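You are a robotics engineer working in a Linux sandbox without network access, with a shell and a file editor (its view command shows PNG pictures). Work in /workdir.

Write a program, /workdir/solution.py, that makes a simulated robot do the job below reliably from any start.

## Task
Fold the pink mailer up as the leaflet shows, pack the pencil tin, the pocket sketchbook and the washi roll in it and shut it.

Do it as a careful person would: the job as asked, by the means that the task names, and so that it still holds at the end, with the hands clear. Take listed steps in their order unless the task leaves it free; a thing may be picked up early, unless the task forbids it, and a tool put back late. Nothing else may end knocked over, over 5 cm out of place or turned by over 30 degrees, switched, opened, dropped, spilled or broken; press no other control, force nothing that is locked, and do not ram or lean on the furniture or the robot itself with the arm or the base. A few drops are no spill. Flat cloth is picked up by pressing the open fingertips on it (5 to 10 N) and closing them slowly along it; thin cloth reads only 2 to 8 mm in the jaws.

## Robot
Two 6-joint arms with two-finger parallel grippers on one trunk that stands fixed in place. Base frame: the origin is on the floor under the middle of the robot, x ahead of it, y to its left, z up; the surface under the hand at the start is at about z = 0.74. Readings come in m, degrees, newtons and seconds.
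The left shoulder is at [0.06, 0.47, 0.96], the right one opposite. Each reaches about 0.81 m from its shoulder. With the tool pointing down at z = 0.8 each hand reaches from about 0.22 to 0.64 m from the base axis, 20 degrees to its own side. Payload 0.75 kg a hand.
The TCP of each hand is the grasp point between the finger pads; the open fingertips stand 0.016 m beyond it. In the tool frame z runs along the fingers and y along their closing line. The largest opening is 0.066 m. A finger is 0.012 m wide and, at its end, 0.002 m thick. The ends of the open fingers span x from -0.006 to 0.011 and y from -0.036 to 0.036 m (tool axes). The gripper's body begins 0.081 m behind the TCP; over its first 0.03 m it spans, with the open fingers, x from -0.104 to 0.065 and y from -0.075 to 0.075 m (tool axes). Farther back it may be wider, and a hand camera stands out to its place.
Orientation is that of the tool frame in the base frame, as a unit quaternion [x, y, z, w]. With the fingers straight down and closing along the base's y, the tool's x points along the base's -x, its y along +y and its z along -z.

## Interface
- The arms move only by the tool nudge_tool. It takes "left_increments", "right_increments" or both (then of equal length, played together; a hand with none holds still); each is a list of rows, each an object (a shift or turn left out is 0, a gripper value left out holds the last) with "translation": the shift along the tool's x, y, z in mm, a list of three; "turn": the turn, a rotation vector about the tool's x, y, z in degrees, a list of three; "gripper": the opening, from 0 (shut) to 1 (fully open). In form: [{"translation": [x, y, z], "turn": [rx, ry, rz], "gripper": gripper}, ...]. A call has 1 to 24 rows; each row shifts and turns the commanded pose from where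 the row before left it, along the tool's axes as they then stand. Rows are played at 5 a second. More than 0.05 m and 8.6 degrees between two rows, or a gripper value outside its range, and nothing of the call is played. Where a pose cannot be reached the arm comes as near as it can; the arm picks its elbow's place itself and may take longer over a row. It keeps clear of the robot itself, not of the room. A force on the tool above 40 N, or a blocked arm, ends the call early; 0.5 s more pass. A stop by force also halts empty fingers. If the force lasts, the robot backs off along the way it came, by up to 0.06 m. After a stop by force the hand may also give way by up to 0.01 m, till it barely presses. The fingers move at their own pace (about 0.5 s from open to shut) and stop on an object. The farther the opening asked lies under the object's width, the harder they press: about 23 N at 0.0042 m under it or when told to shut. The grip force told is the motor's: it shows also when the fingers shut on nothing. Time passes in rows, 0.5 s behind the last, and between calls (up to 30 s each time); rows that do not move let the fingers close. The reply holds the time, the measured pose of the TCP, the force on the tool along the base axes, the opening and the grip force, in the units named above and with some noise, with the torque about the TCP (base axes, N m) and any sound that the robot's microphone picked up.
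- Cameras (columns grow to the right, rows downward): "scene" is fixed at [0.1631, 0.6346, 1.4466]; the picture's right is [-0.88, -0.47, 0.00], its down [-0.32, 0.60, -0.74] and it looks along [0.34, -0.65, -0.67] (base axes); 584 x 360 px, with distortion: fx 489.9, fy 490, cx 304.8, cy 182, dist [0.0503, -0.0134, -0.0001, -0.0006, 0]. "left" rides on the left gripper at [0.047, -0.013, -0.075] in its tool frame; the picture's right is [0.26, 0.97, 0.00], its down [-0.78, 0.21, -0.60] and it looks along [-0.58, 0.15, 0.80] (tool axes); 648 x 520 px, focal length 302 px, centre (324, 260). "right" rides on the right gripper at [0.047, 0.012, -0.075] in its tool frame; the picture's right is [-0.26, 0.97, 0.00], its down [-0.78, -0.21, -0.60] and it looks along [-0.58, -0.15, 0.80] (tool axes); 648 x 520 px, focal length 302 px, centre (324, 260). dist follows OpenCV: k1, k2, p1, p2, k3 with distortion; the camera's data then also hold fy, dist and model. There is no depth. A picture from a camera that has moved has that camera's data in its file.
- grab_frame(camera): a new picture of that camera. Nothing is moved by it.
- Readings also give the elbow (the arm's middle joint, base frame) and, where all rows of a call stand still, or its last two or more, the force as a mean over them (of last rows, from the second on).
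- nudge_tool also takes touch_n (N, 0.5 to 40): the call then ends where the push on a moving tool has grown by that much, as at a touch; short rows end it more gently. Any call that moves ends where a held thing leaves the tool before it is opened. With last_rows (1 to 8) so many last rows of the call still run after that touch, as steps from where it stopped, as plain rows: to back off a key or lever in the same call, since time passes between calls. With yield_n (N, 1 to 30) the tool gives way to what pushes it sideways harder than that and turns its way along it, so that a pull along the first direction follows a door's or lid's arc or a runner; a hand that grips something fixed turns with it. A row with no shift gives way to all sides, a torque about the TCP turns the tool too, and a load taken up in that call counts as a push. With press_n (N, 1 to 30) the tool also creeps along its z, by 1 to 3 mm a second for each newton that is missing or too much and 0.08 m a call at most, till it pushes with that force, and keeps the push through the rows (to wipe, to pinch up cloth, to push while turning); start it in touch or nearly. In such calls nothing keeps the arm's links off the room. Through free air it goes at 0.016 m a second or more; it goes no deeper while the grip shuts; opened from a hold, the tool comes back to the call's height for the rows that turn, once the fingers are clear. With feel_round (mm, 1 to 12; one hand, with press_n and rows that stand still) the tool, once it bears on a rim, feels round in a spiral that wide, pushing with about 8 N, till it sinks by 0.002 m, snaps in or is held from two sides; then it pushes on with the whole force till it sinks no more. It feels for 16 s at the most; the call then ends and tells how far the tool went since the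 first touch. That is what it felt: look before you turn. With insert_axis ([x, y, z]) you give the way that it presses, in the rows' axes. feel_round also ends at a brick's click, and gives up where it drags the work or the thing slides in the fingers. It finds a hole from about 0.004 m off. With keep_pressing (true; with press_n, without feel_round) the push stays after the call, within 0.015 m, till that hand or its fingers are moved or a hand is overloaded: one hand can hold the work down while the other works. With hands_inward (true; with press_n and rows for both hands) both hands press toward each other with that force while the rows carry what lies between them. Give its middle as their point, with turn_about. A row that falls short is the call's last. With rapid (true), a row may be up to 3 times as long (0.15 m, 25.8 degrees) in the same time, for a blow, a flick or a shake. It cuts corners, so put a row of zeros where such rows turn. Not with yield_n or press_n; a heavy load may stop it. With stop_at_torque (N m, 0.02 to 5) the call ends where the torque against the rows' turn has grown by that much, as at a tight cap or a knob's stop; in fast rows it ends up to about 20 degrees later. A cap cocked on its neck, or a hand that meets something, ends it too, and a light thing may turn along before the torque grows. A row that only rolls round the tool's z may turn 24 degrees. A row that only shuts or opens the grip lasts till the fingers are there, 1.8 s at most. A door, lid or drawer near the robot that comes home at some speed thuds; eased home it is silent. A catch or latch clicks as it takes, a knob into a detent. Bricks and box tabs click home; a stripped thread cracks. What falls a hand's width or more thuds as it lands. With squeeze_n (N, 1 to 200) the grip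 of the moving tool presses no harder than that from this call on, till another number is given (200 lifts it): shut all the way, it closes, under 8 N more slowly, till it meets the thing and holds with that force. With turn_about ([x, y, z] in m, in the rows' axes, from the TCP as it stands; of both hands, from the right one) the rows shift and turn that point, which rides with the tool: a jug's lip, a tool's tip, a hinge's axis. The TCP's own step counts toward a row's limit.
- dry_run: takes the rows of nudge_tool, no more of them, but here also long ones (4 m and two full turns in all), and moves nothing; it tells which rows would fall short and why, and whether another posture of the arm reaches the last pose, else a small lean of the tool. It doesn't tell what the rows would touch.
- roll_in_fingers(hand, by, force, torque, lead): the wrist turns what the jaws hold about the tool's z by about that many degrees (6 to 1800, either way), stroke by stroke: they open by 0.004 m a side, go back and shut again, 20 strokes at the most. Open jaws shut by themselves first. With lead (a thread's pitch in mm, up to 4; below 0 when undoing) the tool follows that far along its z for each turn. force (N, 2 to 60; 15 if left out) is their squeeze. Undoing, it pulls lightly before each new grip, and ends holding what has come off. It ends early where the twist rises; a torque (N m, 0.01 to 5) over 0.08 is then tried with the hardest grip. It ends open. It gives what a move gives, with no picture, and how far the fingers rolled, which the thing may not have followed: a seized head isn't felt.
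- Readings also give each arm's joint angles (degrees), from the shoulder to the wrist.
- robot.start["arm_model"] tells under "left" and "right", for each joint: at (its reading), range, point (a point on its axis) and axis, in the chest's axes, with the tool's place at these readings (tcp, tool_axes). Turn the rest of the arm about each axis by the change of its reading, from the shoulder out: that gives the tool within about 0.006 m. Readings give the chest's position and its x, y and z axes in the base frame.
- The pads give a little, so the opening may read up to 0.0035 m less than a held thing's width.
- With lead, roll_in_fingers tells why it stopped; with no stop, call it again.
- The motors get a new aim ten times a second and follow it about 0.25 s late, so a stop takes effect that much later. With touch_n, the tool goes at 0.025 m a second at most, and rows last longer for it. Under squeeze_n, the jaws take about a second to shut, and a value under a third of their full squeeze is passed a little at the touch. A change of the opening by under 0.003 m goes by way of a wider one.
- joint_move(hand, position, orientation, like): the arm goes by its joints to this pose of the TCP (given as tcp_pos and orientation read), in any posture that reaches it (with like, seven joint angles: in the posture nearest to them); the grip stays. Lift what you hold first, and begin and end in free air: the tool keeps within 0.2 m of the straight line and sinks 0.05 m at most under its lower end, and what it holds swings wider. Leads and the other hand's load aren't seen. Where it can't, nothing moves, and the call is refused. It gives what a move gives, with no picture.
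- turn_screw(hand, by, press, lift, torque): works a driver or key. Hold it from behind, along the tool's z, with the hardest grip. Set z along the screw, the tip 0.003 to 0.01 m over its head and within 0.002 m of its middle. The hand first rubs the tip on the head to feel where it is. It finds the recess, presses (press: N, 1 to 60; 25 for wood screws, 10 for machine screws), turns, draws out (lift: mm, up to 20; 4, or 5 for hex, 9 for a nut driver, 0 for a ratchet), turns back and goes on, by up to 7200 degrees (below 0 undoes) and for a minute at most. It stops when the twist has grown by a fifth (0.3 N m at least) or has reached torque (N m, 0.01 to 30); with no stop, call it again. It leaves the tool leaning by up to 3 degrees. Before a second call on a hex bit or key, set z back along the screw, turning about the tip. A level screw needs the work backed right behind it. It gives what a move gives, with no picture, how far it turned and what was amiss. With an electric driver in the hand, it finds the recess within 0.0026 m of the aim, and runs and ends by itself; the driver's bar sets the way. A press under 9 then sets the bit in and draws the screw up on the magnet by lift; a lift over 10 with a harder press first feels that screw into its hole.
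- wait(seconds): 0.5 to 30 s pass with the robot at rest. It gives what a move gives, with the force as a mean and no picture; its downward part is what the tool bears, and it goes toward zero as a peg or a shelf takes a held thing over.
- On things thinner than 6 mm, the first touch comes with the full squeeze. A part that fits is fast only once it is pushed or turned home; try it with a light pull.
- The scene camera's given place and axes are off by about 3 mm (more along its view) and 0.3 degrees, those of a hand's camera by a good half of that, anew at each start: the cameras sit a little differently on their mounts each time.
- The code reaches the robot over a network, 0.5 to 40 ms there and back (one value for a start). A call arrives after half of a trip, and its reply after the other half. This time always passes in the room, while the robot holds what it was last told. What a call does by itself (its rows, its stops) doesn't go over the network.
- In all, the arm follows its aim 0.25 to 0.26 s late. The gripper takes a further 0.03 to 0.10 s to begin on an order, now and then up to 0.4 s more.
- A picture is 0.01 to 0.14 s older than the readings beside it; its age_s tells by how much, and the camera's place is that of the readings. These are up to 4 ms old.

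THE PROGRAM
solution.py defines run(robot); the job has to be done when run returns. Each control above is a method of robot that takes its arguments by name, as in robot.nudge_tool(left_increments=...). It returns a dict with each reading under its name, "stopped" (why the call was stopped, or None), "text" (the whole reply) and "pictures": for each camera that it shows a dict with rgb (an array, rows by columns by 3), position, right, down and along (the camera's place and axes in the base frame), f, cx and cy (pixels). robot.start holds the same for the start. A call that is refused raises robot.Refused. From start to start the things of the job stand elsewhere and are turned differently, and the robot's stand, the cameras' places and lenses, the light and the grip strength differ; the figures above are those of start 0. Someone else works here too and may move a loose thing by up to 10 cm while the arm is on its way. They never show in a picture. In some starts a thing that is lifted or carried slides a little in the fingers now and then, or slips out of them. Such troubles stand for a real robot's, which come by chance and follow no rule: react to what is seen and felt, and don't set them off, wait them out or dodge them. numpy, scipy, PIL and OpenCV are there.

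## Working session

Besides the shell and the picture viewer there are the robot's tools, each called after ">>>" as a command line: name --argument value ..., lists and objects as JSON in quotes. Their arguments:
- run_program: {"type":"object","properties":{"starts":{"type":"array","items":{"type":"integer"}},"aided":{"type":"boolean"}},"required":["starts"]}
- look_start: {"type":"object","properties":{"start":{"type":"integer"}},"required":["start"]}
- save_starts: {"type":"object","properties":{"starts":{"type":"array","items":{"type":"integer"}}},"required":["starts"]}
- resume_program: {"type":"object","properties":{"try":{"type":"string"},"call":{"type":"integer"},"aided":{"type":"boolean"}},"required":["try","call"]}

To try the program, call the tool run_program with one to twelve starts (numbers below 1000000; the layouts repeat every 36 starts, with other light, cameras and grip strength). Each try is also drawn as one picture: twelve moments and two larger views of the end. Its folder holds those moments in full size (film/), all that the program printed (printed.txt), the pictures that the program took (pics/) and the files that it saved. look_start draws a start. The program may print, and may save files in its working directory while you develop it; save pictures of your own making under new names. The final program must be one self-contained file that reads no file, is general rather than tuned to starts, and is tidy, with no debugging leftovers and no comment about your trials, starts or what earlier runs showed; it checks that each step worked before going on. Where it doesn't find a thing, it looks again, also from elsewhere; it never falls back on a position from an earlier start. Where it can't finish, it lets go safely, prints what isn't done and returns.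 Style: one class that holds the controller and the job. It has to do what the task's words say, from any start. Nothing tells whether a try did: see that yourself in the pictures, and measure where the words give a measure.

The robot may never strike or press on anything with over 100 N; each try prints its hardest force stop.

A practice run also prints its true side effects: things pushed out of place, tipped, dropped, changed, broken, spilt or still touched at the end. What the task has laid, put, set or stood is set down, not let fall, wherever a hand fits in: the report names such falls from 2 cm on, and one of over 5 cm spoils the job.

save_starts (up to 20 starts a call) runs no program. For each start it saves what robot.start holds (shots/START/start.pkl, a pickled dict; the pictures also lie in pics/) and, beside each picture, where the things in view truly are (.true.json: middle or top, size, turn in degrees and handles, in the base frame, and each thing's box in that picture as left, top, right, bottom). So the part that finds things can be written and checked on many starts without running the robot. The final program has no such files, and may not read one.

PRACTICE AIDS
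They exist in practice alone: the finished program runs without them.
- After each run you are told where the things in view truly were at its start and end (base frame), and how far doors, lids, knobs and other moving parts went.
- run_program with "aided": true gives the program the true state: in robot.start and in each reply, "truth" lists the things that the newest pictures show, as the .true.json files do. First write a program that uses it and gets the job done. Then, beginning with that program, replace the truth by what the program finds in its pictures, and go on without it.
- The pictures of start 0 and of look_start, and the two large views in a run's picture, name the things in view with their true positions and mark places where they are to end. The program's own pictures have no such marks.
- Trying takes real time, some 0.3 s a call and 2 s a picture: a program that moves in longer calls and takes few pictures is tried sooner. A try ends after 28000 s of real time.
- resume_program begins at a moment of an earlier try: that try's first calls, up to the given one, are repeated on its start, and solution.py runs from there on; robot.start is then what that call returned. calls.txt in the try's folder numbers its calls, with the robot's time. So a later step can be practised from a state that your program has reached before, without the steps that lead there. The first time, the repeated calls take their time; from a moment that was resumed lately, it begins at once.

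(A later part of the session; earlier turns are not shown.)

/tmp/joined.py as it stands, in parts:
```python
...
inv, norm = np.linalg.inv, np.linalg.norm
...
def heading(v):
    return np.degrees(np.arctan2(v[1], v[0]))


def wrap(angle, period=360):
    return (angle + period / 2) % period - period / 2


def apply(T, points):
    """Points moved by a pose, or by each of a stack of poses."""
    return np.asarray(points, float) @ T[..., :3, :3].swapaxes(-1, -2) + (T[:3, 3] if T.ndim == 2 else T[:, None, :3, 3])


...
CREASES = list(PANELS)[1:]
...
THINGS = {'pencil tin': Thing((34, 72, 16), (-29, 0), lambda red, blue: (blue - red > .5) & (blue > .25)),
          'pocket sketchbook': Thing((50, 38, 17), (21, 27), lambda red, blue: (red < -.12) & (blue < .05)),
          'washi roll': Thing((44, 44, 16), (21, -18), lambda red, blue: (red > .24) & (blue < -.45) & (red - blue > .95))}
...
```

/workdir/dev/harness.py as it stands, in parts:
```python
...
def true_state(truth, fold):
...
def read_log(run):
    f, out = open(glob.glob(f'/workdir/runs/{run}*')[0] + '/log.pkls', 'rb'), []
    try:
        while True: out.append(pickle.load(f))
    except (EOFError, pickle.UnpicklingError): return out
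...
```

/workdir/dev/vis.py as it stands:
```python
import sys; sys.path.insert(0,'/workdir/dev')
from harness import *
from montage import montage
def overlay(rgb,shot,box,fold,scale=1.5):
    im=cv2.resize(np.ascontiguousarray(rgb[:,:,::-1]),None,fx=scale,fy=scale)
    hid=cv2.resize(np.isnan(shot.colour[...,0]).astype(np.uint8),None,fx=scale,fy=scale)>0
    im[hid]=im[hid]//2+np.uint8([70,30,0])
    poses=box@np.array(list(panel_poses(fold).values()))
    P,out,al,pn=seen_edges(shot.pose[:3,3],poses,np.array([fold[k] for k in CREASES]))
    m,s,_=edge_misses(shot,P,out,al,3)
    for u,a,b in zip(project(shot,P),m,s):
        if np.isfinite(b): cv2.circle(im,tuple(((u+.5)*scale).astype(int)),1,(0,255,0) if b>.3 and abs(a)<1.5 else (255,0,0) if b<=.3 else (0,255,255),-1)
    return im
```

```bash
cd /workdir; cat src/b_motion.py; cat dev/harness.py dev/stub.py
```

```text
class Packer:
    """Controller and job."""

    def __init__(self, robot):
        self.robot, self.now = robot, robot.start
        self.offsets = {h: np.zeros(6) for h in HANDS}
        self.mount = {camera: np.eye(4) for camera in CAMERAS}
        self.table_colour = {camera: np.array([5.2, 0, -.09]) for camera in CAMERAS}
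        self.box = np.eye(4)
        self.fold = dict.fromkeys(CREASES, 0.)
        self.ahead, self.front, self.rear = X, -np.inf, np.inf
        self.tray, self.places, self.packed, self.latched = None, {}, [], []
        self.holding = self.way_out = self.carrying = None
        self.clicks, self.cut_short = 0, set()
        self.commanded, self.goal, self.force, self.going, self.bias, self.trim, self.learning = ({} for _ in range(7))
        self.gap = dict.fromkeys(HANDS, OPEN)
        self.nips = {name: np.array([6.5 if name == 'right inner wall' else 4, 2.2]) for name in EDGES}  # outer finger: off the edge, dip
        self.take_readings(*HANDS)

    # ------------------------------------------------------------ moving

    def joints(self, hand):
        return np.delete(np.array(self.now[f'{hand}_joint angles'], float), 2)

    def reading(self, hand):
        return frame(Rotation.from_quat(self.now[f'{hand}_orientation']).as_matrix(), np.array(self.now[f'{hand}_tcp_pos']) * 1000)

    def correction(self, hand, q, offsets):
        return forward(hand, q + offsets) @ inv(forward(hand, q))

    def pose(self, hand):
        """Where the tool truly is."""
        return self.correction(hand, self.joints(hand), self.offsets[hand]) @ self.reading(hand)

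    def opening(self, hand):
        return max(0., self.now[f'{hand}_finger_gap'] * 1000)

    def here(self, hand):
        return Way(inv(self.box) @ self.goal[hand], self.gap[hand], self.box[:3, :3].T @ self.force[hand], {})

    def miss(self, hand):
        """From the fingertips' goal to where they are, in the box frame."""
        return self.box[:3, :3].T @ (apply(self.pose(hand), TIP) - apply(self.goal[hand], TIP))

    def take_readings(self, *hands):
        """At the start and after a stop the arms are commanded so that they stay where they are."""
        for hand in hands:
            q = inverse(hand, self.reading(hand))
            self.commanded[hand], self.goal[hand] = forward(hand, q - .87 * sag(hand, q)), self.pose(hand)
            self.force[hand], self.learning[hand] = np.zeros(3), .5
            self.going[hand], self.bias[hand], self.trim[hand] = np.zeros((3, 6))

    def command(self, hand, T, force):
        """The pose to ask for so that the soft joints bring the tool to T, pushing with that force."""
        q = inverse(hand, T)
        self.going[hand] = np.clip(self.going[hand] + (q - inverse(hand, self.goal[hand])) / .12, -1, 1)
        self.goal[hand], self.force[hand] = T, force
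        asked = (q - self.offsets[hand] - sag(hand, q) + self.bias[hand] + self.trim[hand]
                 + DEAD_BAND * self.going[hand] + tip_jacobian(hand, q).T @ force / STIFFNESS)
        return forward(hand, np.clip(asked, LIMITS[0] + .4, LIMITS[1] - .4))

    def recover(self, hand):
        """If a hand in free air is far from its goal, the command was cut short: goes on from where the hand is."""
        lost = norm(self.miss(hand)) > 9 or apart(self.pose(hand), self.goal[hand])[1] > 2.5
        if lost:
            self.say('RECOVER', hand, self.miss(hand), apart(self.pose(hand), self.goal[hand])[1])
            self.goal[hand] = self.pose(hand)
            self.commanded[hand] = self.command(hand, self.goal[hand], np.zeros(3))
        return lost

    def rows(self, hand, ways, speed):
        """The rows that lead through waypoints, each with the number of the waypoint that it leads to."""
        rows = []
        for number, w in enumerate(ways):
            A, B, gap = self.goal[hand], self.box @ w.pose, self.gap[hand]
            start, end = self.force[hand], self.box[:3, :3] @ w.force
            far, turn = apart(A, B)
            swing = np.abs(inverse(hand, B) - inverse(hand, A)).max()
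            n = int(np.ceil(max(far / speed * 5, turn / 7, swing / 10, .01)))
            for t in np.arange(1, n + 1) / n:
                last, asked = self.commanded[hand], self.command(hand, between(A, B, t), start + (end - start) * t)
                cuts = int(max(np.array(apart(last, asked)) / [49, 8.5])) + 1
                step = inv(last) @ between(last, asked, 1 / cuts)
                for _ in range(cuts):
                    shift = self.commanded[hand][:3, :3].T @ (asked[:3, 3] - last[:3, 3]) / cuts
                    self.commanded[hand] = self.commanded[hand] @ frame(step[:3, :3], shift)
                    wanted = gap + (w.gap - gap) * t
                    if abs(wanted - self.gap[hand]) > 3.1 or t == 1 and w.gap in (0, OPEN):
                        self.gap[hand] = wanted
                    rows.append(({'translation': shift.tolist(), 'turn': rotvec(step[:3, :3]).tolist(),
                                  'gripper': float(np.clip(self.gap[hand] / OPEN, 0, 1))}, number))
        return rows

    def move(self, hand, ways, speed=120., rest=0, **options):
        """Plays waypoints, and then so many rows that stand still."""
        rows = self.rows(hand, ways, speed) + [({}, len(ways) - 1)] * rest
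        for first in range(0, len(rows), 24):
            self.now = self.robot.nudge_tool(**{f'{hand}_increments': [row for row, _ in rows[first:first + 24]]}, **options)
            self.clicks += 'heard: click' in self.now['text']
            if self.now['stopped']:
                self.take_readings(*HANDS)
                row = re.search(r'row (\d+).*left the tool', self.now['stopped'])
                if self.carrying or not row:
                    raise Halt(self.now['stopped'])
                return self.move(hand, ways[rows[min(first + int(row[1]), len(rows)) - 1][1]:], speed, rest, **options)
            if 'out of reach' in self.now['text']:
                self.cut_short.add(hand)
                raise Halt(f'the {hand} arm fell short')

    def remedy(self, hand, miss):
        """The small turns of the first three joints that take the fingertips back by miss."""
        J = np.radians(tip_jacobian(hand, inverse(hand, self.goal[hand]))) * (np.arange(6) < 3)
        return np.linalg.solve(J.T @ J + np.eye(6), J.T @ self.box[:3, :3] @ -miss)

    def settle(self, hand, within=1.2, tries=3, weights=(1, 1, 1)):
        """Takes out the error that the joints' friction leaves."""
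        for _ in range(tries):
            miss = self.miss(hand) * weights
            if norm(miss) < within:
                return
            turns = self.remedy(hand, miss)
            turns *= np.abs(turns) > .06
            self.trim[hand] = np.clip(self.trim[hand] + .7 * turns, -.7, .7)
            self.going[hand] = np.where(turns, np.sign(turns), self.going[hand])
            self.move(hand, [self.here(hand)])

    # ------------------------------------------------------------ planning

    def reach(self, hand, poses, gap):
        """How far each of a stack of poses keeps from the joints' limits, the robot itself, the leaflet and the table."""
        q = inverse(hand, self.box @ poses)
        room = np.minimum(q - LIMITS[0], LIMITS[1] - q).min(1)
        able = room > -25
        points = apply(self.box @ poses[able], thinned(hand_points(np.eye(4), gap), 12))
        room[able] = np.min([room[able], (points[..., ::2] - PLATFORM).max(2).min(1) - 14, self.from_leaflet(points).min(1),
                             norm(points[..., :2] - SHOULDER[hand][:2], axis=2).min(1) - 110,
                             hand_points(poses[able], gap, BODY)[..., 2].min(1) - 8], 0)
        return room

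    def from_leaflet(self, points):
        height = points[..., 2] - TABLE
        return np.maximum(self.rear + .3 * height - points @ self.ahead, height - 275)

    def things(self):
        """Points of the tray and of what lies outside the box, in the box frame."""
        places = [self.tray] + [place for name, place in self.places.items() if name not in (*self.packed, self.carrying)]
        return apply(inv(self.box), np.concatenate([np.zeros((0, 3))] + [outline_points(place) for place in places if place]))

    def arm_points(self, hand, w):
        """Points of the hand and of its forearm, with a margin."""
        elbow, wrist = apply(inv(self.box), chain(hand, inverse(hand, self.box @ w.pose))[1][2:4])
        return np.r_[hand_points(w.pose, w.gap), widened(np.linspace(wrist, elbow, 12), 38)]

    def obstacles(self):
        return np.r_[card_shell(self.fold), self.things()]

    def clearance(self, hand, ways, touched=(), floor=-np.inf):
        """The least room along a stroke; the fingers may meet the panels that they work on."""
        ways = [w for w, last in zip(ways, [None] + ways) if not last or apart(w.pose, last.pose)[0] > 2]
        poses, gap = np.array([w.pose for w in ways]), max(w.gap for w in ways)
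        room = self.reach(hand, poses, gap).min()
        if room <= floor or np.abs(np.diff(inverse(hand, self.box @ poses), axis=0)).max(initial=0) > 100:
            return -np.inf
        room = min(room, hand_distance(poses, gap, self.things()).min())
        if self.holding == OTHER[hand] and room > floor:
            room = min(room, hand_distance(poses, gap, self.arm_points(self.holding, self.here(self.holding))).min() - 4)
        for w in ways[::-1]:
            if room > floor:
                fold = {**self.fold, **w.fold}
                room = min(room, hand_distance(w.pose, w.gap, card_points(fold), BODY) - 5,
                           hand_distance(w.pose, w.gap, card_points(fold, tuple(touched)), FINGERS) + 2)
        return room

    def ranked(self, hand, strokes, touched=(), enough=10.):
        """Strokes with their room, the roomiest first; among those with enough, the earlier one."""
        rated, floor = [], -8.
        for stroke in strokes:
            room = min(enough, self.clearance(hand, stroke, touched, floor))
            if room > floor:
                rated.append((room, stroke))
                floor = max(floor, room - 6)
        return sorted(rated, key=lambda pair: -pair[0])

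    def roomiest(self, hand, strokes, touched):
        rated = self.ranked(hand, strokes, touched)
        if not rated:
            raise Halt(f'the {touched[0]} is out of reach')
        self.say('room', hand, touched[0], rated[0][0])
        return rated[0][1]

    def holds(self, hand, spots):
        """Poses for pressing on the card with shut fingers, the liked ones first, and the room that each has by itself."""
        turns = [aim(pointing(90 + 90 * SIDE[hand] + turn, tilt), spin(Z, roll) @ X) for tilt, turn, roll in itertools.product(
            (24, 32, 16, 40, 8, 48), (0, 15, -15, 30, -30, 50, -50, 75, -75), range(0, 360, 30))]
        poses = np.array([way(np.array([*spot, CARD][:3]) + Z * sole(R), R).pose for spot in spots for R in turns])
        room = 3 * (LIMITS[1, 1] - 3 - inverse(hand, self.box @ poses)[:, 1])
        for moved in poses, poses @ frame(p=-70 * Z):
            room[room > -8] = np.minimum(room[room > -8], self.reach(hand, moved[room > -8], 0))
        return poses[room > -8], room[room > -8]

    def best_hold(self, poses, room, cloud, enough=10.):
        """The first of these poses with enough room from the cloud, else the roomiest."""
        room, level = np.minimum(room, enough), apply(poses, TIP[None])[:, 0, 2].min(initial=99) + 8
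        cloud, shell = [points[points[:, 2] > level] for points in (cloud, card_shell(self.fold))]
        for cell in 40, 16:
            room[room > -8] = np.minimum(room[room > -8], hand_distance(poses[room > -8], 0, thinned(cloud, cell)))
        best, fine = (-8., None), thinned(cloud, 5)
        for i in np.argsort(-room, kind='stable'):
            if room[i] <= best[0]:
                break
            w = Way(poses[i], 0., np.zeros(3), {})
            approach = np.array([drawn_back(w, far).pose for far in (15, 30, 45, 60, 75)])
            free = min(room[i], hand_distance(w.pose, 0, fine), hand_distance(approach, 0, shell).min())
            best = max(best, (free, w), key=lambda pair: pair[0])
        return best

    def route(self, hand, contacts, others, avoid):
        """The roomiest smooth run of poses in which shut fingertips stand on the card, one for each (panel, point, fold)."""
        runs, costs, last = np.zeros((1, 0, 4, 4)), np.zeros(1), None
        for i, (name, point, fold) in enumerate(contacts):
            fold = {**self.fold, **fold}
            T = panel_poses(fold)[name]
            poses = against(name, T, point, 16)
            room = np.minimum(self.reach(hand, poses, 0), 3 * (apply(poses, SKIN[::30])[..., 2].min(1) - 2))
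            if i < len(contacts) * .6:
                room = np.minimum(room, self.reach(hand, frame(p=-8 * (i == 0) * T[:3, 2]) @ poses @ frame(p=-35 * Z), 0) + 2)
            for cloud, parts, margin in ((others, slice(None), 0), (card_points(fold), BODY, 5), (card_points(fold, (name,)), FINGERS, -2)):
                poses, room = poses[room > -6], room[room > -6]
                room = np.minimum(room, hand_distance(poses, 0, cloud, parts) - margin)
            if not len(poses):
                raise Halt(f'the {name} is out of reach')
            q = inverse(hand, self.box @ poses)
            steps = costs + (((q[:, None] - (q[:, None] if last is None else last)) / [10, 10, 10, 25, 15, 25]) ** 2).sum(2)
            runs = np.concatenate([runs[steps.argmin(1)], poses[:, None]], 1)
            costs, last = steps.min(1) + 8 * np.exp(-room / 4) - 2 * poses[:, :3, 2] @ T[:3, 2], q
            costs += np.maximum(0, 8 - hand_distance(poses, 0, avoid)) * (1 if i < len(contacts) * .6 else .2)
        return runs[costs.argmin()]

    def plan(self, hand, strokes, spots, touched=()):
        """The best pair of a stroke for one hand and a hold for the other; without spots, that one stays as it is."""
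        if not spots:
            return self.roomiest(hand, strokes, touched), None
        self.let_go()
        best, holds = (-8., None, None), self.holds(OTHER[hand], spots)
        for room, stroke in self.ranked(hand, strokes, touched, 5.)[:12]:
            if room <= best[0] + 1:
                break
            swept = thinned(np.concatenate([self.arm_points(hand, w) for w in stroke]), 12)
            cloud = np.concatenate([widened(swept, 8), self.obstacles()] + [card_points({**self.fold, **w.fold}) for w in stroke])
            free, hold = self.best_hold(*holds, cloud, room)
            if free > best[0]:
                best = free, stroke, hold
        if best[1] is None:
            raise Halt('no room for the hands')
        self.say('plan', hand, round(best[0], 1), 'hold', apply(best[2].pose, TIP), best[2].pose[:3, 2] * 100)
        return best[1:]

    def parked(self, hand):
        return Way(inv(self.box) @ frame(aim(-Z, Y), [330, -330 * SIDE[hand], 1020]), self.gap[hand], np.zeros(3), {})

    def travel(self, hand, to):
        """Goes by the joints to a waypoint in free air, round the card and the other hand."""
        def leg(a, b):
            qa, qb = inverse(hand, self.box @ a.pose), inverse(hand, self.box @ b.pose)
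            n = int(max(np.abs(qb - qa).max() / 9.5, *(np.array(apart(a.pose, b.pose)) / [32, 6.6]))) + 1
            return [Way(inv(self.box) @ forward(hand, qa + (qb - qa) * t), a.gap + (b.gap - a.gap) * t, np.zeros(3), {})
                    for t in np.arange(1, n + 1) / n]

        def room(path):
            poses, gap = np.array([w.pose for w in path]), max(w.gap for w in path)
            return min(self.reach(hand, poses, gap).min() + 12, hand_distance(poses, gap, cloud).min(), hand_points(poses, gap)[..., 2].min() - 10)

        if hand in self.cut_short:
            self.cut_short.remove(hand)
            self.recover(hand)
        start = self.here(hand)
        cloud = np.r_[self.obstacles(), self.arm_points(OTHER[hand], self.here(OTHER[hand]))]
        if self.carrying:
            cloud = thinned(widened(cloud, 22), 9)
        outward = unit(self.box[:3, :3].T @ (SHOULDER[hand] - self.box[:3, 3]) * [1, 1, 0])
        lifts = [[]] + [[Z * up + outward * out] for up, out in ((60, 10), (120, 40), (60, 90), (170, 90))]
        needed = min(14, room([start, to]) - 1)
        best = -np.inf, None
        for via, a, b in sorted(itertools.product(([], [self.parked(hand)]), lifts, lifts),
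                                key=lambda r: 250 * len(r[0]) + sum(map(norm, r[1] + r[2]))):
            stops = [start] + [shifted(start, s) for s in a] + via + [shifted(to, s) for s in b] + [to]
            path = sum(map(leg, stops[:-1], stops[1:]), [])
            best = max(best, (room(path), path), key=lambda pair: pair[0])
            if best[0] >= needed:
                break
        self.say('travel', hand, round(best[0]), round(needed), len(best[1]))
        self.trim[hand] = np.zeros(6)
        self.move(hand, best[1], 200, rest=1)
        if self.recover(hand):
            self.move(hand, [to], rest=1)
        self.bias[hand] += self.learning[hand] * self.remedy(hand, np.clip(self.miss(hand), -7, 7))
        self.learning[hand] = max(.15, self.learning[hand] * .7)

    def make_way(self, hand, ways):
        """Parks the other hand if it is free and in the way of these waypoints."""
        other = OTHER[hand]
        swept = np.concatenate([self.arm_points(hand, w) for w in ways])
        if other != self.holding and hand_distance(self.here(other).pose, self.gap[other], swept) < 39:
            self.travel(other, self.parked(other))

    def back_off(self):
        """Lets go of the card and takes both hands away from it."""
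        self.carrying = None
        self.let_go()
        for hand in HANDS:
            w = self.here(hand)
            if hand_distance(w.pose, w.gap, self.obstacles()) < 12 or apply(w.pose, TIP)[2] < 40:
                w = shifted(w, 0)._replace(gap=min(OPEN, self.opening(hand) + 14))
                self.move(hand, [w], rest=2, squeeze_n=200)
                self.move(hand, [drawn_back(w, 70)], 50)

    # ------------------------------------------------------------ holding the card down

    def bear_down(self, hand, w, force, limit=33.):
        """Presses with that force, or less where the joints' friction would take the reading over the limit; gives the force."""
        self.move(hand, [shifted(w, 0), w._replace(force=-8 * Z)], 30, rest=1)
        force = min(force, 8 + limit - norm(self.now[f'{hand}_force']))
        self.move(hand, [w._replace(force=-force * Z)])
        return force

    def hold(self, hand, w, force=14.):
        self.travel(hand, drawn_back(w, 75))
        self.move(hand, [drawn_back(w, 10)])
        self.settle(hand, 2.5, 2, (1, 1, 0))
        self.bear_down(hand, w, force)
        self.holding = hand

    def let_go(self):
        hand, ways = self.holding, self.way_out
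        self.holding = self.way_out = None
        if ways:
            self.move(hand, ways[:1], 50, rest=2)
            self.move(hand, ways[1:], 70)
        elif hand:
            self.goal[hand] = self.pose(hand)
            w = self.here(hand)
            self.move(hand, [shifted(w, Z * 2), shifted(w, Z * 10)], 30)
            self.move(hand, [drawn_back(w, 75)])
import sys, pickle, traceback, time, os, glob
sys.path.insert(0, '/workdir/dev')
PARTS = sorted(f for f in os.listdir('/workdir/src') if f.endswith('.py'))
SOURCE = '\n'.join(open('/workdir/src/' + f).read() for f in PARTS)
open(f'/tmp/joined{os.getpid()}.py', 'w').write(SOURCE); os.replace(f'/tmp/joined{os.getpid()}.py', '/tmp/joined.py')
exec(compile(SOURCE, '/tmp/joined.py', 'exec'))
cv2.setNumThreads(1)
np.set_printoptions(precision=1, suppress=True, linewidth=200)
def ab(k): return ''.join(w[0] for w in k.split()).upper()
def mm(T): T = T.copy(); T[:3, 3] *= 1000; return T

class Counting:
    def __init__(s, robot, dev): s.r, s.dev, s.start, s.Refused = robot, dev, robot.start, getattr(robot, 'Refused', Exception)
    def __getattr__(s, k):
        def call(**a):
            o = getattr(s.r, k)(**a); d = s.dev; d.n += 1
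            for l in o.get('text', '').split('\n'):
                if k != 'grab_frame' and (':' not in l[:22] and 'joints allow' not in l and 'stopped' not in l or 'sound' in l or 'heard' in l): d.say('NOTE', l[:160])
            if o.get('stopped'): d.say('STOP', o['stopped'][11:85])
            if k != 'grab_frame':
                d.now = o
                for h in HANDS:
                    if h + '_increments' in a: d.say('.', h[0], len(a[h + '_increments']), 'F', np.array(o[h + '_force']), 'ask', d.force[h], 'tip', apply(inv(d.box) @ d.pose(h), TIP), 'miss', d.miss(h), 'gap', d.opening(h), 'bias', d.bias[h][:3])
            else:
                t = {t['name'].replace('pink mailer ', ''): t for t in o.get('truth', [])}
                d.truth = t if a['camera'] == 'scene' else {**d.truth, **t}
                pic = dict(o['pictures'][a['camera']]); pic['rgb'] = cv2.imencode('.png', pic['rgb'])[1]
                pickle.dump(dict(n=d.n, cam=a['camera'], pic=pic, truth=t, state=d.state(),
                                 now={k: v for k, v in d.now.items() if k not in ('pictures', 'truth', 'text')}), d.log); d.log.flush()
            return o
        return call

def true_state(truth, fold):
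    fold = {**fold, **{k: t['now'] for k, t in truth.items() if k in CREASES}}
    m = truth.get('pink mailer')
    if not m: return fold, None
    A, B, yaw = [[0, 0]], [np.array(m['centre'][:2]) * 1000], m['yaw']
    for k, t in truth.items():
        if k in CREASES and PANELS[k].parent == 'base':
            A.append(PANELS[k].hinge[:2]); B.append(np.array(t['pivot'][:2]) * 1000)
    A, B = np.array(A), np.array(B); a, b = A - A.mean(0), B - B.mean(0)
    if len(A) > 3: yaw += np.clip(wrap(np.degrees(np.arctan2((a[:, 0] * b[:, 1] - a[:, 1] * b[:, 0]).sum(), (a * b).sum())) - yaw), -.5, .5)
    return fold, planar(*(B.mean(0) - spin(Z, yaw)[:2, :2] @ A.mean(0)), yaw)

class Dev(Packer):
    def __init__(s, robot, resume=None):
        s.n, s.log, s.f, s.t0, s.truth, s.stage, s.O = 0, open('log.pkls', 'wb'), open('out.txt', 'w', buffering=1), time.time(), {}, 0, np.eye(4)
        super().__init__(Counting(robot, s))
        if resume: s.__dict__.update(pickle.load(open(glob.glob(f'/workdir/runs/{resume[0]}*')[0] + f'/state{resume[1]}.pkl', 'rb')))
    def state(s): return {k: v for k, v in s.__dict__.items() if k not in ('robot', 'now', 'log', 'f', 't0', 'truth', 'seen')}
    watch = ('braced', 'rolled', 'seated', 'wing pressed', 'lid held', 'bent', 'lowered', 'on lid', 'shut')
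    def say(s, *a):
        if a[0] in s.watch and 'truth' in s.robot.start and (a[0] != 'press' or a[2] in (6, 16, 26)): a += (s.angles(a[0]),)
        s.tell(*a)
    def angles(s, what):
        s.peek(); keys = 'FW BW LOW LWT LIW LFE LBE' if not s.latched else 'FW BW ROW RWT RIW RFE RBE' if len(s.latched) < 2 else 'FW BW L TF LLW RLW'
        return ' '.join(f'{ab(k)}={t["now"]:.0f}' for k, t in s.truth.items() if k in CREASES and ab(k) in keys.split())
    def tell(s, *a): print(s.n, *[round(float(x), 1) if isinstance(x, float) else str(x)[:40] if isinstance(x, Halt) and 'stopped' in str(x) else x for x in a], file=s.f)
    def mark(s, name=''):
        pickle.dump(s.state(), open(f'state{s.n}.pkl', 'wb')); s.say('MARK', name or '', f'{time.time() - s.t0:.0f}s cpu{time.process_time():.0f}')
    def peek(s, *cams):
        s.truth = {}
        for c in cams or ['scene']: s.robot.grab_frame(camera=c)
        fold, box = true_state(s.truth, s.fold)
        D = inv(s.box) @ s.O @ box if box is not None else np.eye(4)
        return ' '.join(f'{ab(k)}={v:.0f}' for k, v in fold.items() if abs(v - s.fold[k]) > 1.4) + f' | {D[0, 3]:.0f} {D[1, 3]:.0f} {heading(D[:, 0]):.1f} t{s.truth.get("pink mailer", {}).get("tilt")}'
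    def survey(s, shots):
        super().survey(shots)
        _, box = true_state({t['name'].replace('pink mailer ', ''): t for t in s.robot.start.get('truth', [])}, s.fold)
        if box is not None: s.O = s.box @ inv(box); s.say('frame', s.box[:2, 3] - box[:2, 3], heading(s.O[:, 0]))
        s.say('survey', heading(s.ahead), s.front, s.rear, s.tray.pose[:2, 3], heading(s.tray.pose[:, 0]))
    def checked(s, fit, moved):
        fold, box = true_state(s.truth, fit.fold)
        a, n = sum(fit.found.values()); D = inv(s.box) @ fit.box
        text = ' '.join(f'{ab(k)}={v:.0f}' + (f'(!{fold[k]:.0f})' if abs(v - fold[k]) > 3 else '') for k, v in fit.fold.items()
                        if k in moved or abs(v - s.fold[k]) > 3 or abs(v - fold[k]) > 3)
        if box is not None:
            E = inv(s.O @ box) @ fit.box; text += f' err {E[0, 3]:.1f} {E[1, 3]:.1f} {heading(E[:, 0]):.1f}' + (f' TILT {s.truth["pink mailer"]["tilt"]}' if s.truth['pink mailer']['tilt'] > 1 else '')
        s.say('LOOK', f'{a:.0f}/{n:.0f} ({fit.box[0, 3]:.0f},{fit.box[1, 3]:.0f},{heading(fit.box[:, 0]):.0f}) d({D[0, 3]:.0f},{D[1, 3]:.0f},{heading(D[:, 0]):.0f})', text)
    def go(s, last=8):
        for s.stage, (name, step) in list(enumerate(s.steps()))[s.stage:last]:
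            s.mark('STAGE ' + name); step()
        s.stage += 1; s.say('FINISHED')

def dev(resume=None, cls=None):
    def deco(f):
        def run(robot):
            d = (cls or Dev)(robot, resume)
            try: f(d)
            except Halt as e: d.say('HALT', e)
            except Exception: d.say('\n'.join(l[:150] for l in traceback.format_exc().split('\n') if '^^' not in l)[-700:])
            d.mark('end')
        return run
    return deco

def read_log(run):
    f, out = open(glob.glob(f'/workdir/runs/{run}*')[0] + '/log.pkls', 'rb'), []
    try:
        while True: out.append(pickle.load(f))
    except (EOFError, pickle.UnpicklingError): return out
def picture(e): return dict(e['pic'], rgb=cv2.imdecode(e['pic']['rgb'], 1))

class Stepping(Dev):
    cams = ('scene',)
    def press_through(s, hand, ways, hold, force, back):
        s.work(hand, ways, hold, force)
        for w in ways[2:]:
            s.move(hand, [w], 70); s.fold.update(w.fold)
            s.say('W', {ab(k): round(v) for k, v in w.fold.items()}, round(w.gap), round(s.opening(hand)), s.miss(hand), s.peek(*[hand if c == 'hand' else c for c in s.cams]))
import sys; sys.path.insert(0,'/workdir/dev')
from harness import *
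run=dev()(lambda s: s.go(8))
```

```bash
cd /workdir; cat src/b_sight.py; ./o 108 | tail -40; cat dev/show.py; ls runs/108*; ls pics | head
```

```text
    # ------------------------------------------------------------ seeing

    def raw_shot(self, camera, picture=None):
        picture = picture or self.robot.grab_frame(camera=camera)['pictures'][camera]
        return develop(camera, picture, self.joints(camera) if camera in HANDS else None, self.table_colour[camera])

    def calibrated(self, shot):
        arm = self.correction(shot.camera, shot.joints, self.offsets[shot.camera]) if shot.camera in HANDS else np.eye(4)
        return shot._replace(pose=arm @ shot.pose @ self.mount[shot.camera])

    def shot(self, camera):
        return self.calibrated(self.raw_shot(camera))

    def viewpoints(self, hand, targets, azimuths, tilts, distances):
        """Free poses, in the order given, in which the hand's camera sees a target beyond the fingers, and their joint angles."""
        eye = self.eye[hand]
        ray = aim(eye[:3, :3] @ [0, -.42, 1], Y)
        poses = []
        for target, tilt, distance, azimuth, roll in itertools.product(targets, tilts, distances, azimuths, range(0, 360, 45)):
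            R = aim(pointing(azimuth, tilt), spin(Z, roll) @ Y) @ ray.T
            poses.append(frame(R, target - pointing(azimuth, tilt) * distance - R @ eye[:3, 3]))
        poses = np.array(poses)
        poses = poses[self.reach(hand, poses, OPEN) > 7]
        return poses, inverse(hand, self.box @ poses)

    def view(self, hand, target, azimuths, tilts, distances):
        """Takes the hand's camera to where it sees a point of the box frame."""
        poses, q = self.viewpoints(hand, [target], azimuths, tilts, distances)
        cloud = thinned(self.obstacles(), 14)
        if self.holding:
            cloud = np.r_[cloud, self.arm_points(self.holding, self.here(self.holding))]
        effort = np.abs(q - self.joints(hand)).max(1) + np.abs(q[:, 5]) / 3 + np.arange(len(q))
        for pose in poses[effort.argsort()]:
            if hand_distance(pose, OPEN, cloud) > 22:
                w = Way(pose, OPEN, np.zeros(3), {})
                self.make_way(hand, [w])
                return self.travel(hand, w)
        self.travel(hand, self.parked(hand))

    def find_mailer(self):
        shots = [self.raw_shot(camera, self.now['pictures'][camera]) for camera in CAMERAS]
        self.eye = {shot.camera: inv(self.reading(shot.camera)) @ shot.pose for shot in shots[1:]}
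        for aside in None, 0, -120:
            if aside is not None:
                for hand in HANDS:
                    self.travel(hand, shifted(self.parked(hand), Y * aside * -SIDE[hand]))
                shots = list(map(self.raw_shot, CAMERAS))
            share, box = find_blank(shots)
            if share > .7:
                self.box = box
                self.rear = apply(box, EDGE_POINT)[:, 0].max()
                return
        raise Halt('the flat mailer was not found')

    def measure(self, camera):
        """A picture of the flat blank, and the camera's true pose from it if the blank's edges fit."""
        shot, still = self.raw_shot(camera), np.full(len(CREASES), 1e-3)
        seen, _ = fit_outline([shot], self.box, self.fold, np.r_[5, 25, 25, still * 0])
        fit = fit_edges([shot._replace(pose=self.box @ inv(seen) @ shot.pose)], self.box, self.fold,
                        np.r_[still[:3], still, [4] * 3, [25] * 3], (24, 16, 10, 6, 4, 3, 3)[3 * (camera == 'scene'):])
        agree, in_view = sum(fit.found.values())
        self.say('measure', camera, agree, in_view)
        if agree < max(70, .7 * in_view):
            return []
        around = sample(shot.colour, project(fit.shots[0], apply(self.box, EDGE_POINT + EDGE_OUT * 30))[None])[0]
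        around = around[norm(around * [.2, 1, 1], axis=1) < .16]
        table = np.median(around, 0) * .7 if len(around) > 20 else np.zeros(3)
        self.table_colour[camera] += table
        spread = inv(fit.information[-6:, -6:]) + np.diag([.03] * 3 + [.2] * 3) ** 2
        return [(shot._replace(colour=shot.colour - table), fit.shots[0].pose, np.linalg.cholesky(inv(spread)).T)]

    def calibrate(self):
        """Looks at the flat blank from several postures and finds the errors of the joints' readings and of the cameras' places."""
        views = []
        for hand in HANDS:
            self.travel(OTHER[hand], self.parked(OTHER[hand]))
            targets = [np.array([x, y, 0]) for x, y in ((0, 40), (-70, 0), (70, 0), (0, 130))]
            poses, q = self.viewpoints(hand, targets, range(0, 360, 40), (15, 32), (250, 300))
            scaled, good = q / [25, 25, 30, 50, 25, 120], 0
            novelty = 2 - norm(scaled - np.median(scaled, 0), axis=1)
            for number in range(8):
                best = novelty.argmax()
                novelty = np.minimum(novelty if number else np.inf, norm(scaled - scaled[best], axis=1))
                self.travel(hand, Way(poses[best], OPEN, np.zeros(3), {}))
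                views += self.measure(hand)
                if sum(shot.camera == hand for shot, *_ in views) == 4:
                    break
            else:
                raise Halt(f'the {hand} camera does not see the mailer')
            self.travel(hand, self.parked(hand))
        views += self.measure('scene')
        start = self.box
        spreads = np.r_[[1.2, .3, .3, 2, 2, 2] * 2, .3, .3, .3, 3, 3, 5, [.17, .17, .17, 1.5, 1.5, 2] * 2, 5, 30, 30]

        def misfit(x):
            values = x * spreads
            self.offsets = dict(zip(HANDS, values[:12].reshape(2, 6)))
            self.mount = {camera: nudged(np.eye(4), step) for camera, step in zip(CAMERAS, values[12:30].reshape(3, 6))}
            self.box = nudged(start, np.r_[0, 0, values[30:], 0])
            poses = [start @ inv(self.box) @ self.calibrated(shot).pose for shot, *_ in views]
            return np.concatenate([x] + [weight @ np.r_[rotvec(seen[:3, :3] @ T[:3, :3].T), seen[:3, 3] - T[:3, 3]]
                                         for T, (_, seen, weight) in zip(poses, views)])

        before = dict(self.offsets)
        chi = misfit(least_squares(misfit, np.zeros(len(spreads)), loss='soft_l1', f_scale=3, ftol=1e-4).x)
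        self.say('calibrated', (chi ** 2).sum(), len(chi), *self.offsets.values())
        for hand in HANDS:
            self.goal[hand] = forward(hand, inverse(hand, self.goal[hand]) + self.offsets[hand] - before[hand])
        return [self.calibrated(shot) for shot, *_ in views]

    def survey(self, shots):
        """Finds the table's edge, the things and their tray; the leaflet stands somewhere behind the blank."""
        self.ahead, self.front = find_table_edge(shots, self.box[:3, 3])
        self.rear = (apply(self.box, EDGE_POINT) @ self.ahead).max() + 10
        for name in THINGS:
            shots.append(self.find(name, shots))
        self.tray = find_tray(shots[-3:], np.array([place.pose[:2, 3] for place in self.places.values()]))

    def floor(self, point):
        """The height of what a thing at this point lies on."""
        if beyond(Place(self.box, (150, 100)), point) < 0:
            return TABLE + CARD
        return TABLE + TRAY_FLOOR * (not self.tray or beyond(self.tray, point) < 8)

    def find(self, name, shots=(), hand='left'):
        """Finds a thing from straight above; it is sought where other pictures show its colour, then all over the table."""
        hints = sorted((find_thing(shot, name, self.floor) for shot in [*shots, self.shot('scene')]), key=lambda pair: pair[0])
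        places = [self.places.get(name), hints[0][0] < 25 and hints[0][1], self.tray or next(iter(self.places.values()), None)]
        points, tried = [place.pose[:3, 3] for place in places if place], []
        points += [np.array([x, y, TABLE]) for y in (250, 60, -130, 420) for x in (450, 280, 620)]
        while points:
            point = points.pop(0)
            before = sum(norm((point - other)[:2]) < 45 for other in tried)
            if before < 3:
                tried.append(point)
                self.view(hand, apply(inv(self.box), point), np.arange(0, 360, 90) + 45 + 30 * before, (6, 18, 30), (230, 280, 190))
                shot = self.shot(hand)
                misfit, place = find_thing(shot, name, self.floor)
                self.say('find', name, misfit, place and place.pose[:3, 3], place and place.size)
                if misfit < 10 + 3 * before and norm(place.pose[:2, 3] - point[:2]) < 45:
                    self.places[name] = place
                    return shot
                if misfit < 40:
                    points.insert(0, place.pose[:3, 3])
        raise Halt(f'the {name} was not found')

    def look(self, *moved):
        """Measures where the mailer is and how far its creases are folded; the moved ones may be far off."""
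        fixed = [f'{side} {part}' for side in self.latched for part in SIDE_WALL]
        for azimuths, doubt in ((25, 0, 50), 0), ((-20, 60, -45), 0), ((25, 0, 50), 8), ((60, -20, -45), 24):
            creases = np.array([.3 if name in fixed else doubt + (16 if name in moved else 1.5 if abs(self.fold[name]) < 3 else 4) for name in CREASES])
            for hand in HANDS:
                if hand != self.holding:
                    self.view(hand, np.array([0, 25, 40]), [90 + SIDE[hand] * (90 - a) for a in azimuths], (35, 44, 53, 25), (310, 360, 420))
            shots = list(map(self.shot, CAMERAS))
            play = [[.05] * 3 + [.3] * 3 if camera == 'scene' else [.4] * 3 + [2] * 3 if camera == self.holding else [.15] * 3 + [.7] * 3
                    for camera in CAMERAS]
            spreads = np.r_[3, 8, 8, creases, np.ravel(play)]
            for far in False, True:
                box, fold = fit_outline(shots, self.box, self.fold, np.r_[4, 10, 10, creases * (creases > 3)], far)
                fit = fit_edges(shots, box, fold, spreads, (8, 6, 4, 3, 3))
                for name in moved:
                    if fit.found[name] @ [1, -.7] < 0:
                        others = [fit_edges(shots, fit.box, {**fit.fold, name: a}, spreads, (8, 5, 3, 3)) for a in range(0, 110, 15)]
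                        fit = max([fit] + others, key=lambda fit: sum(fit.found.values()) @ [1, -.5])
                agree, in_view = sum(fit.found.values())
                self.checked(fit, moved)
                if agree > max(100, .6 * in_view):
                    self.box, self.fold = fit.box, fit.fold
                    return
            self.box = box
        raise Halt('the mailer is not seen as it should be')
683 lowered [2.5 0.9 -1.3] LLW=100 RLW=103 L=67 TF=61
688 LOOK 312/437 (349,3,-94) d(-1,-1,-0) L=18 RWT=82(!94) err -2.0 -0.5 -0.3
688 MARK lowered 27s
693 W {'L': 18, 'TF': 62, 'BW': 90} 62 63.0 [0.4 -1.3 -0.9] [1.3 0.6 0.8] LLW=100 TF=61 L=20 RLW=103 BW=91 FW=85
696 W {'L': 25, 'TF': 75, 'BW': 90} 58 57.8 [0.4 -1.5 -0.2] [5.7 5.2 -1.3] LLW=100 TF=73 L=25 RLW=103 BW=91 FW=85
699 W {'L': 32, 'TF': 87, 'BW': 90} 53 53.4 [-1.3 -3.5 1.3] [4.9 5.3 -0.6] LLW=100 TF=78 L=36 RLW=103 BW=91 FW=85
702 W {'L': 38, 'TF': 100, 'BW': 90} 47 47.4 [-3. -5.5 1.8] [2.6 5.1 -1. ] LLW=100 TF=90 L=43 RLW=103 BW=91 FW=85
705 W {'L': 45, 'TF': 113, 'BW': 90} 41 41.9 [-2.9 -5.4 1.1] [1.6 4.6 1.3] LLW=100 TF=106 L=49 RLW=103 FW=85
708 W {'L': 52, 'TF': 126, 'BW': 90} 35 36.7 [-3.7 -6.8 1.6] [0.8 5.7 0.2] LLW=100 TF=115 L=52 RLW=103 FW=85
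711 W {'L': 60, 'TF': 126, 'BW': 90} 35 37.2 [-3.5 -6. -0.3] [-2.1 0.7 2.6] LLW=100 TF=115 L=61 RLW=103 FW=85
714 W {'L': 69, 'TF': 122, 'BW': 90} 37 37.1 [-3.5 -4.6 0.2] [-1.4 1.5 2.5] LLW=100 TF=115 L=69 RLW=103 FW=85 BW=91
717 W {'L': 71, 'TF': 108, 'BW': 90} 66 65.9 [0.2 8.8 6.4] [2.1 0.7 0.5] LLW=100 TF=100 RLW=103 L=59 FW=83 BW=91
720 W {'L': 80, 'TF': 98, 'BW': 90} 66 65.9 [0.3 2.8 1.3] [-1.2 -4. 2.9] LLW=100 TF=98 L=76 RLW=103 FW=83
723 W {'L': 91, 'TF': 90, 'BW': 90} 66 65.9 [-0.8 3.8 6.7] [-1.1 -3.6 13.2] LLW=100 TF=95 L=82 FW=83 RLW=103
726 on lid [-0. 4.1 6.1] LLW=100 TF=95 L=82 FW=83 RLW=103
728 shut 51.0 [-0.5 1.7 5.6] LLW=100 TF=96 L=82 RLW=103 FW=87 BW=91
730 MARK end 71s
from vis import *
# show.py RUN cols scale n,n,n [o] : o = overlay the state that followed
log=read_log(sys.argv[1])
ns=[int(x) for x in sys.argv[4].split(',')] if sys.argv[4]!='all' else [r['n'] for r in log]
rs=[r for r in log if r['n'] in ns]
ims=[np.ascontiguousarray(picture(r)['rgb'][:,:,::-1]) for r in rs]
montage(ims,int(sys.argv[2]),'/workdir/view/a.png',float(sys.argv[3]),[f"{r['n']} {r['cam']}" for r in rs])
if len(sys.argv)>5: print(' '.join(f"{r['n']}{r['cam'][0]}" for r in log))
calls.txt
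film
film.png
log.pkls
out.txt
pics
printed.txt
solution.py
state688.pkl
state730.pkl
```

```bash
cd /workdir/dev; grep -n "THINGS = " -A6 ../src/a_vision.py; cat > t70.py <<'E'
import sys
from harness import *
log=read_log(sys.argv[1])
last={}
for r in log:
    for k,t in r['truth'].items():
        if k not in CREASES: last[k]=(r['n'],t)
    box=true_state(r['truth'],r['state']['fold'])[1] if 'pink mailer' in r['truth'] else None
    if box is not None: B=box
for k,(n,t) in last.items():
    print(n,k,apply(inv(B),np.array(t.get('centre',t.get('top')))*1000), round(t.get('yaw',0)-heading(B[:,0]),1), t.get('tilt'), np.array(t.get('size',[0]))*1000)
E
python t70.py 107; python t70.py 108; python show.py 108 3 1 720,723,728 x
```

```text
238:THINGS = {'pencil tin': Thing((34, 72, 16), (-29, 0), lambda red, blue: (blue - red > .5) & (blue > .25)),
239-          'pocket sketchbook': Thing((50, 38, 17), (21, 27), lambda red, blue: (red < -.12) & (blue < .05)),
240-          'washi roll': Thing((44, 44, 16), (21, -18), lambda red, blue: (red > .24) & (blue < -.45) & (red - blue > .95))}
241-Place = namedtuple('Place', 'pose size')
242-TRAY, TRAY_FLOOR = (140, 240, 10), 6
243-
244-
711 pink mailer [-0.  0.  1.] 0.0 0 [166. 103.   3.]
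711 pencil tin [-42.1 -10.2  11. ] 276.0 0 [72. 34. 16.]
711 inside [0.5 4.1 3. ] 0.0 None [122.  76.]
711 pocket sketchbook [27.6 13.5 11. ] 265.0 0 [38. 50. 17.]
711 washi roll [ 17.6 -28.1  11. ] 204.0 0 [44. 44. 16.]
614 order board [-297.5   68.2    5. ] 2.0 0 [140. 240.  10.]
614 mailer leaflet [-13.3 395.3 133. ] 9.0 0 [420. 193. 265.]
728 pink mailer [ 0.  -0.4  1. ] 0.5 0 [166. 103.   3.]
726 pencil tin [-42.3 -10.7  11. ] -83.5 0 [72. 34. 16.]
720 inside [-0.3  3.6  3. ] 0.5 None [122.  76.]
720 pocket sketchbook [27.1 12.7 11. ] 265.5 0 [38. 50. 17.]
728 washi roll [ 17.2 -27.1  11. ] 204.5 1 [44. 44. 16.]
683s 686s 687l 688r 693s 694r 696s 697r 699s 700r 702s 703r 705s 706r 708s 709r 711s 712r 714s 715r 717s 718r 720s 721r 723s 724r 726s 728s
```

```bash
cd /workdir/dev; cat > t71.py <<'E'
import sys
from harness import *
log=read_log(sys.argv[1]); B=None; prev={}
for r in log:
    if 'pink mailer' in r['truth']: B=true_state(r['truth'],r['state']['fold'])[1]
    if B is None: continue
    row=[]
    for k in THINGS:
        t=r['truth'].get(k)
        if t:
            p=apply(inv(B),np.array(t['centre'])*1000)
            if abs(p[0])<100 and (k not in prev or norm(p-prev[k])>2): row.append(f"{k[:6]} {p} {wrap(t['yaw']-heading(B[:,0]),180):.0f}"); prev[k]=p
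    if row: print(r['n'],r['cam'][0],*row)
E
python t71.py 107; ./../f 107 | tail -40
```

```text
590 s pencil [-41.4  -2.3  11. ] -85 pocket [19.9 25.  11. ] -90
614 s washi  [ 16.3 -19.9  11. ] 32
645 s pocket [19.9 24.5 13. ] 89 washi  [ 15.9 -20.5  13. ] 32
652 s pencil [-43.2  -4.1  12. ] -85 washi  [ 15.1 -24.1  13. ] 33
659 s pencil [-42.3 -10.8  11. ] -83 pocket [27.4 12.9 11. ] 86 washi  [ 17.  -27.8  11. ] 25
598 pack washi roll 6.0 [0. 0. -100.] [0. 0. -100.]
600 again 3.1 [-0.2 -0.1 0. ]
603 gripped 42.9 [-0.7 -1.1 -1.5]
611 put 42.9 [-1.8 -0.5 0.1]
621 (341,-6,-89) d(3,-1,1) RWT=82(!95) RIW=98(!85)
627 lid held 1.7 [0.3 1.9 -0. ] LLW=0 L=-49 BW=90 TF=0 RLW=16
633 pinched 2.2 [-0.9 2.2 0.8]
636 bent 2.3 [-0.1 1.2 0.7] LLW=0 RLW=-4 TF=139 L=-48 BW=90
645 wing pressed 8.2 [9. 5.6 -3. ] RLW=172 LLW=0 L=-48 TF=73 BW=90
652 wing pressed 8.4 [-6.3 5.7 -3.7] RLW=172 L=-48 LLW=172 TF=73 BW=90
661 (317,26,-74) d(-33,-23,15) L=56(!-39) TF=15(!61) LLW=42(!100) RLW=135(!103) RWT=82(!94) RIW=98(!85)
661 (312,110,-100) d(-117,-25,-11) L=-39 TF=62 LLW=98 RLW=104 RWT=82(!94) RIW=98(!85)
666 pinched 1.8 [-0.9 -0.7 -1.8]
674 (350,1,-94) d(-1,-0,0) FW=85 LIW=96 RLW=104 RWT=82(!94) RIW=98(!85)
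685 lowered [5.7 1.1 -1.5] LLW=100 RLW=103 L=67 TF=61
690 (349,3,-94) d(-1,-1,-0) L=19 RWT=82(!94)
699 on lid [-6.4 19.3 25.6] LLW=100 TF=98 L=58 RLW=103 FW=84
701 shut 66.1 [-6.6 10. 22.5] LLW=100 TF=98 L=58 RLW=103 FW=84
702 STOP row 3 (right hand): the held thing left the tool; the commanded pose is no
711 (343,-4,-96) d(7,-5,-2) FW=85 L=32 TF=75 RWT=82(!91) RIW=98(!88)
711 HALT shutting the lid: it did not hold
```

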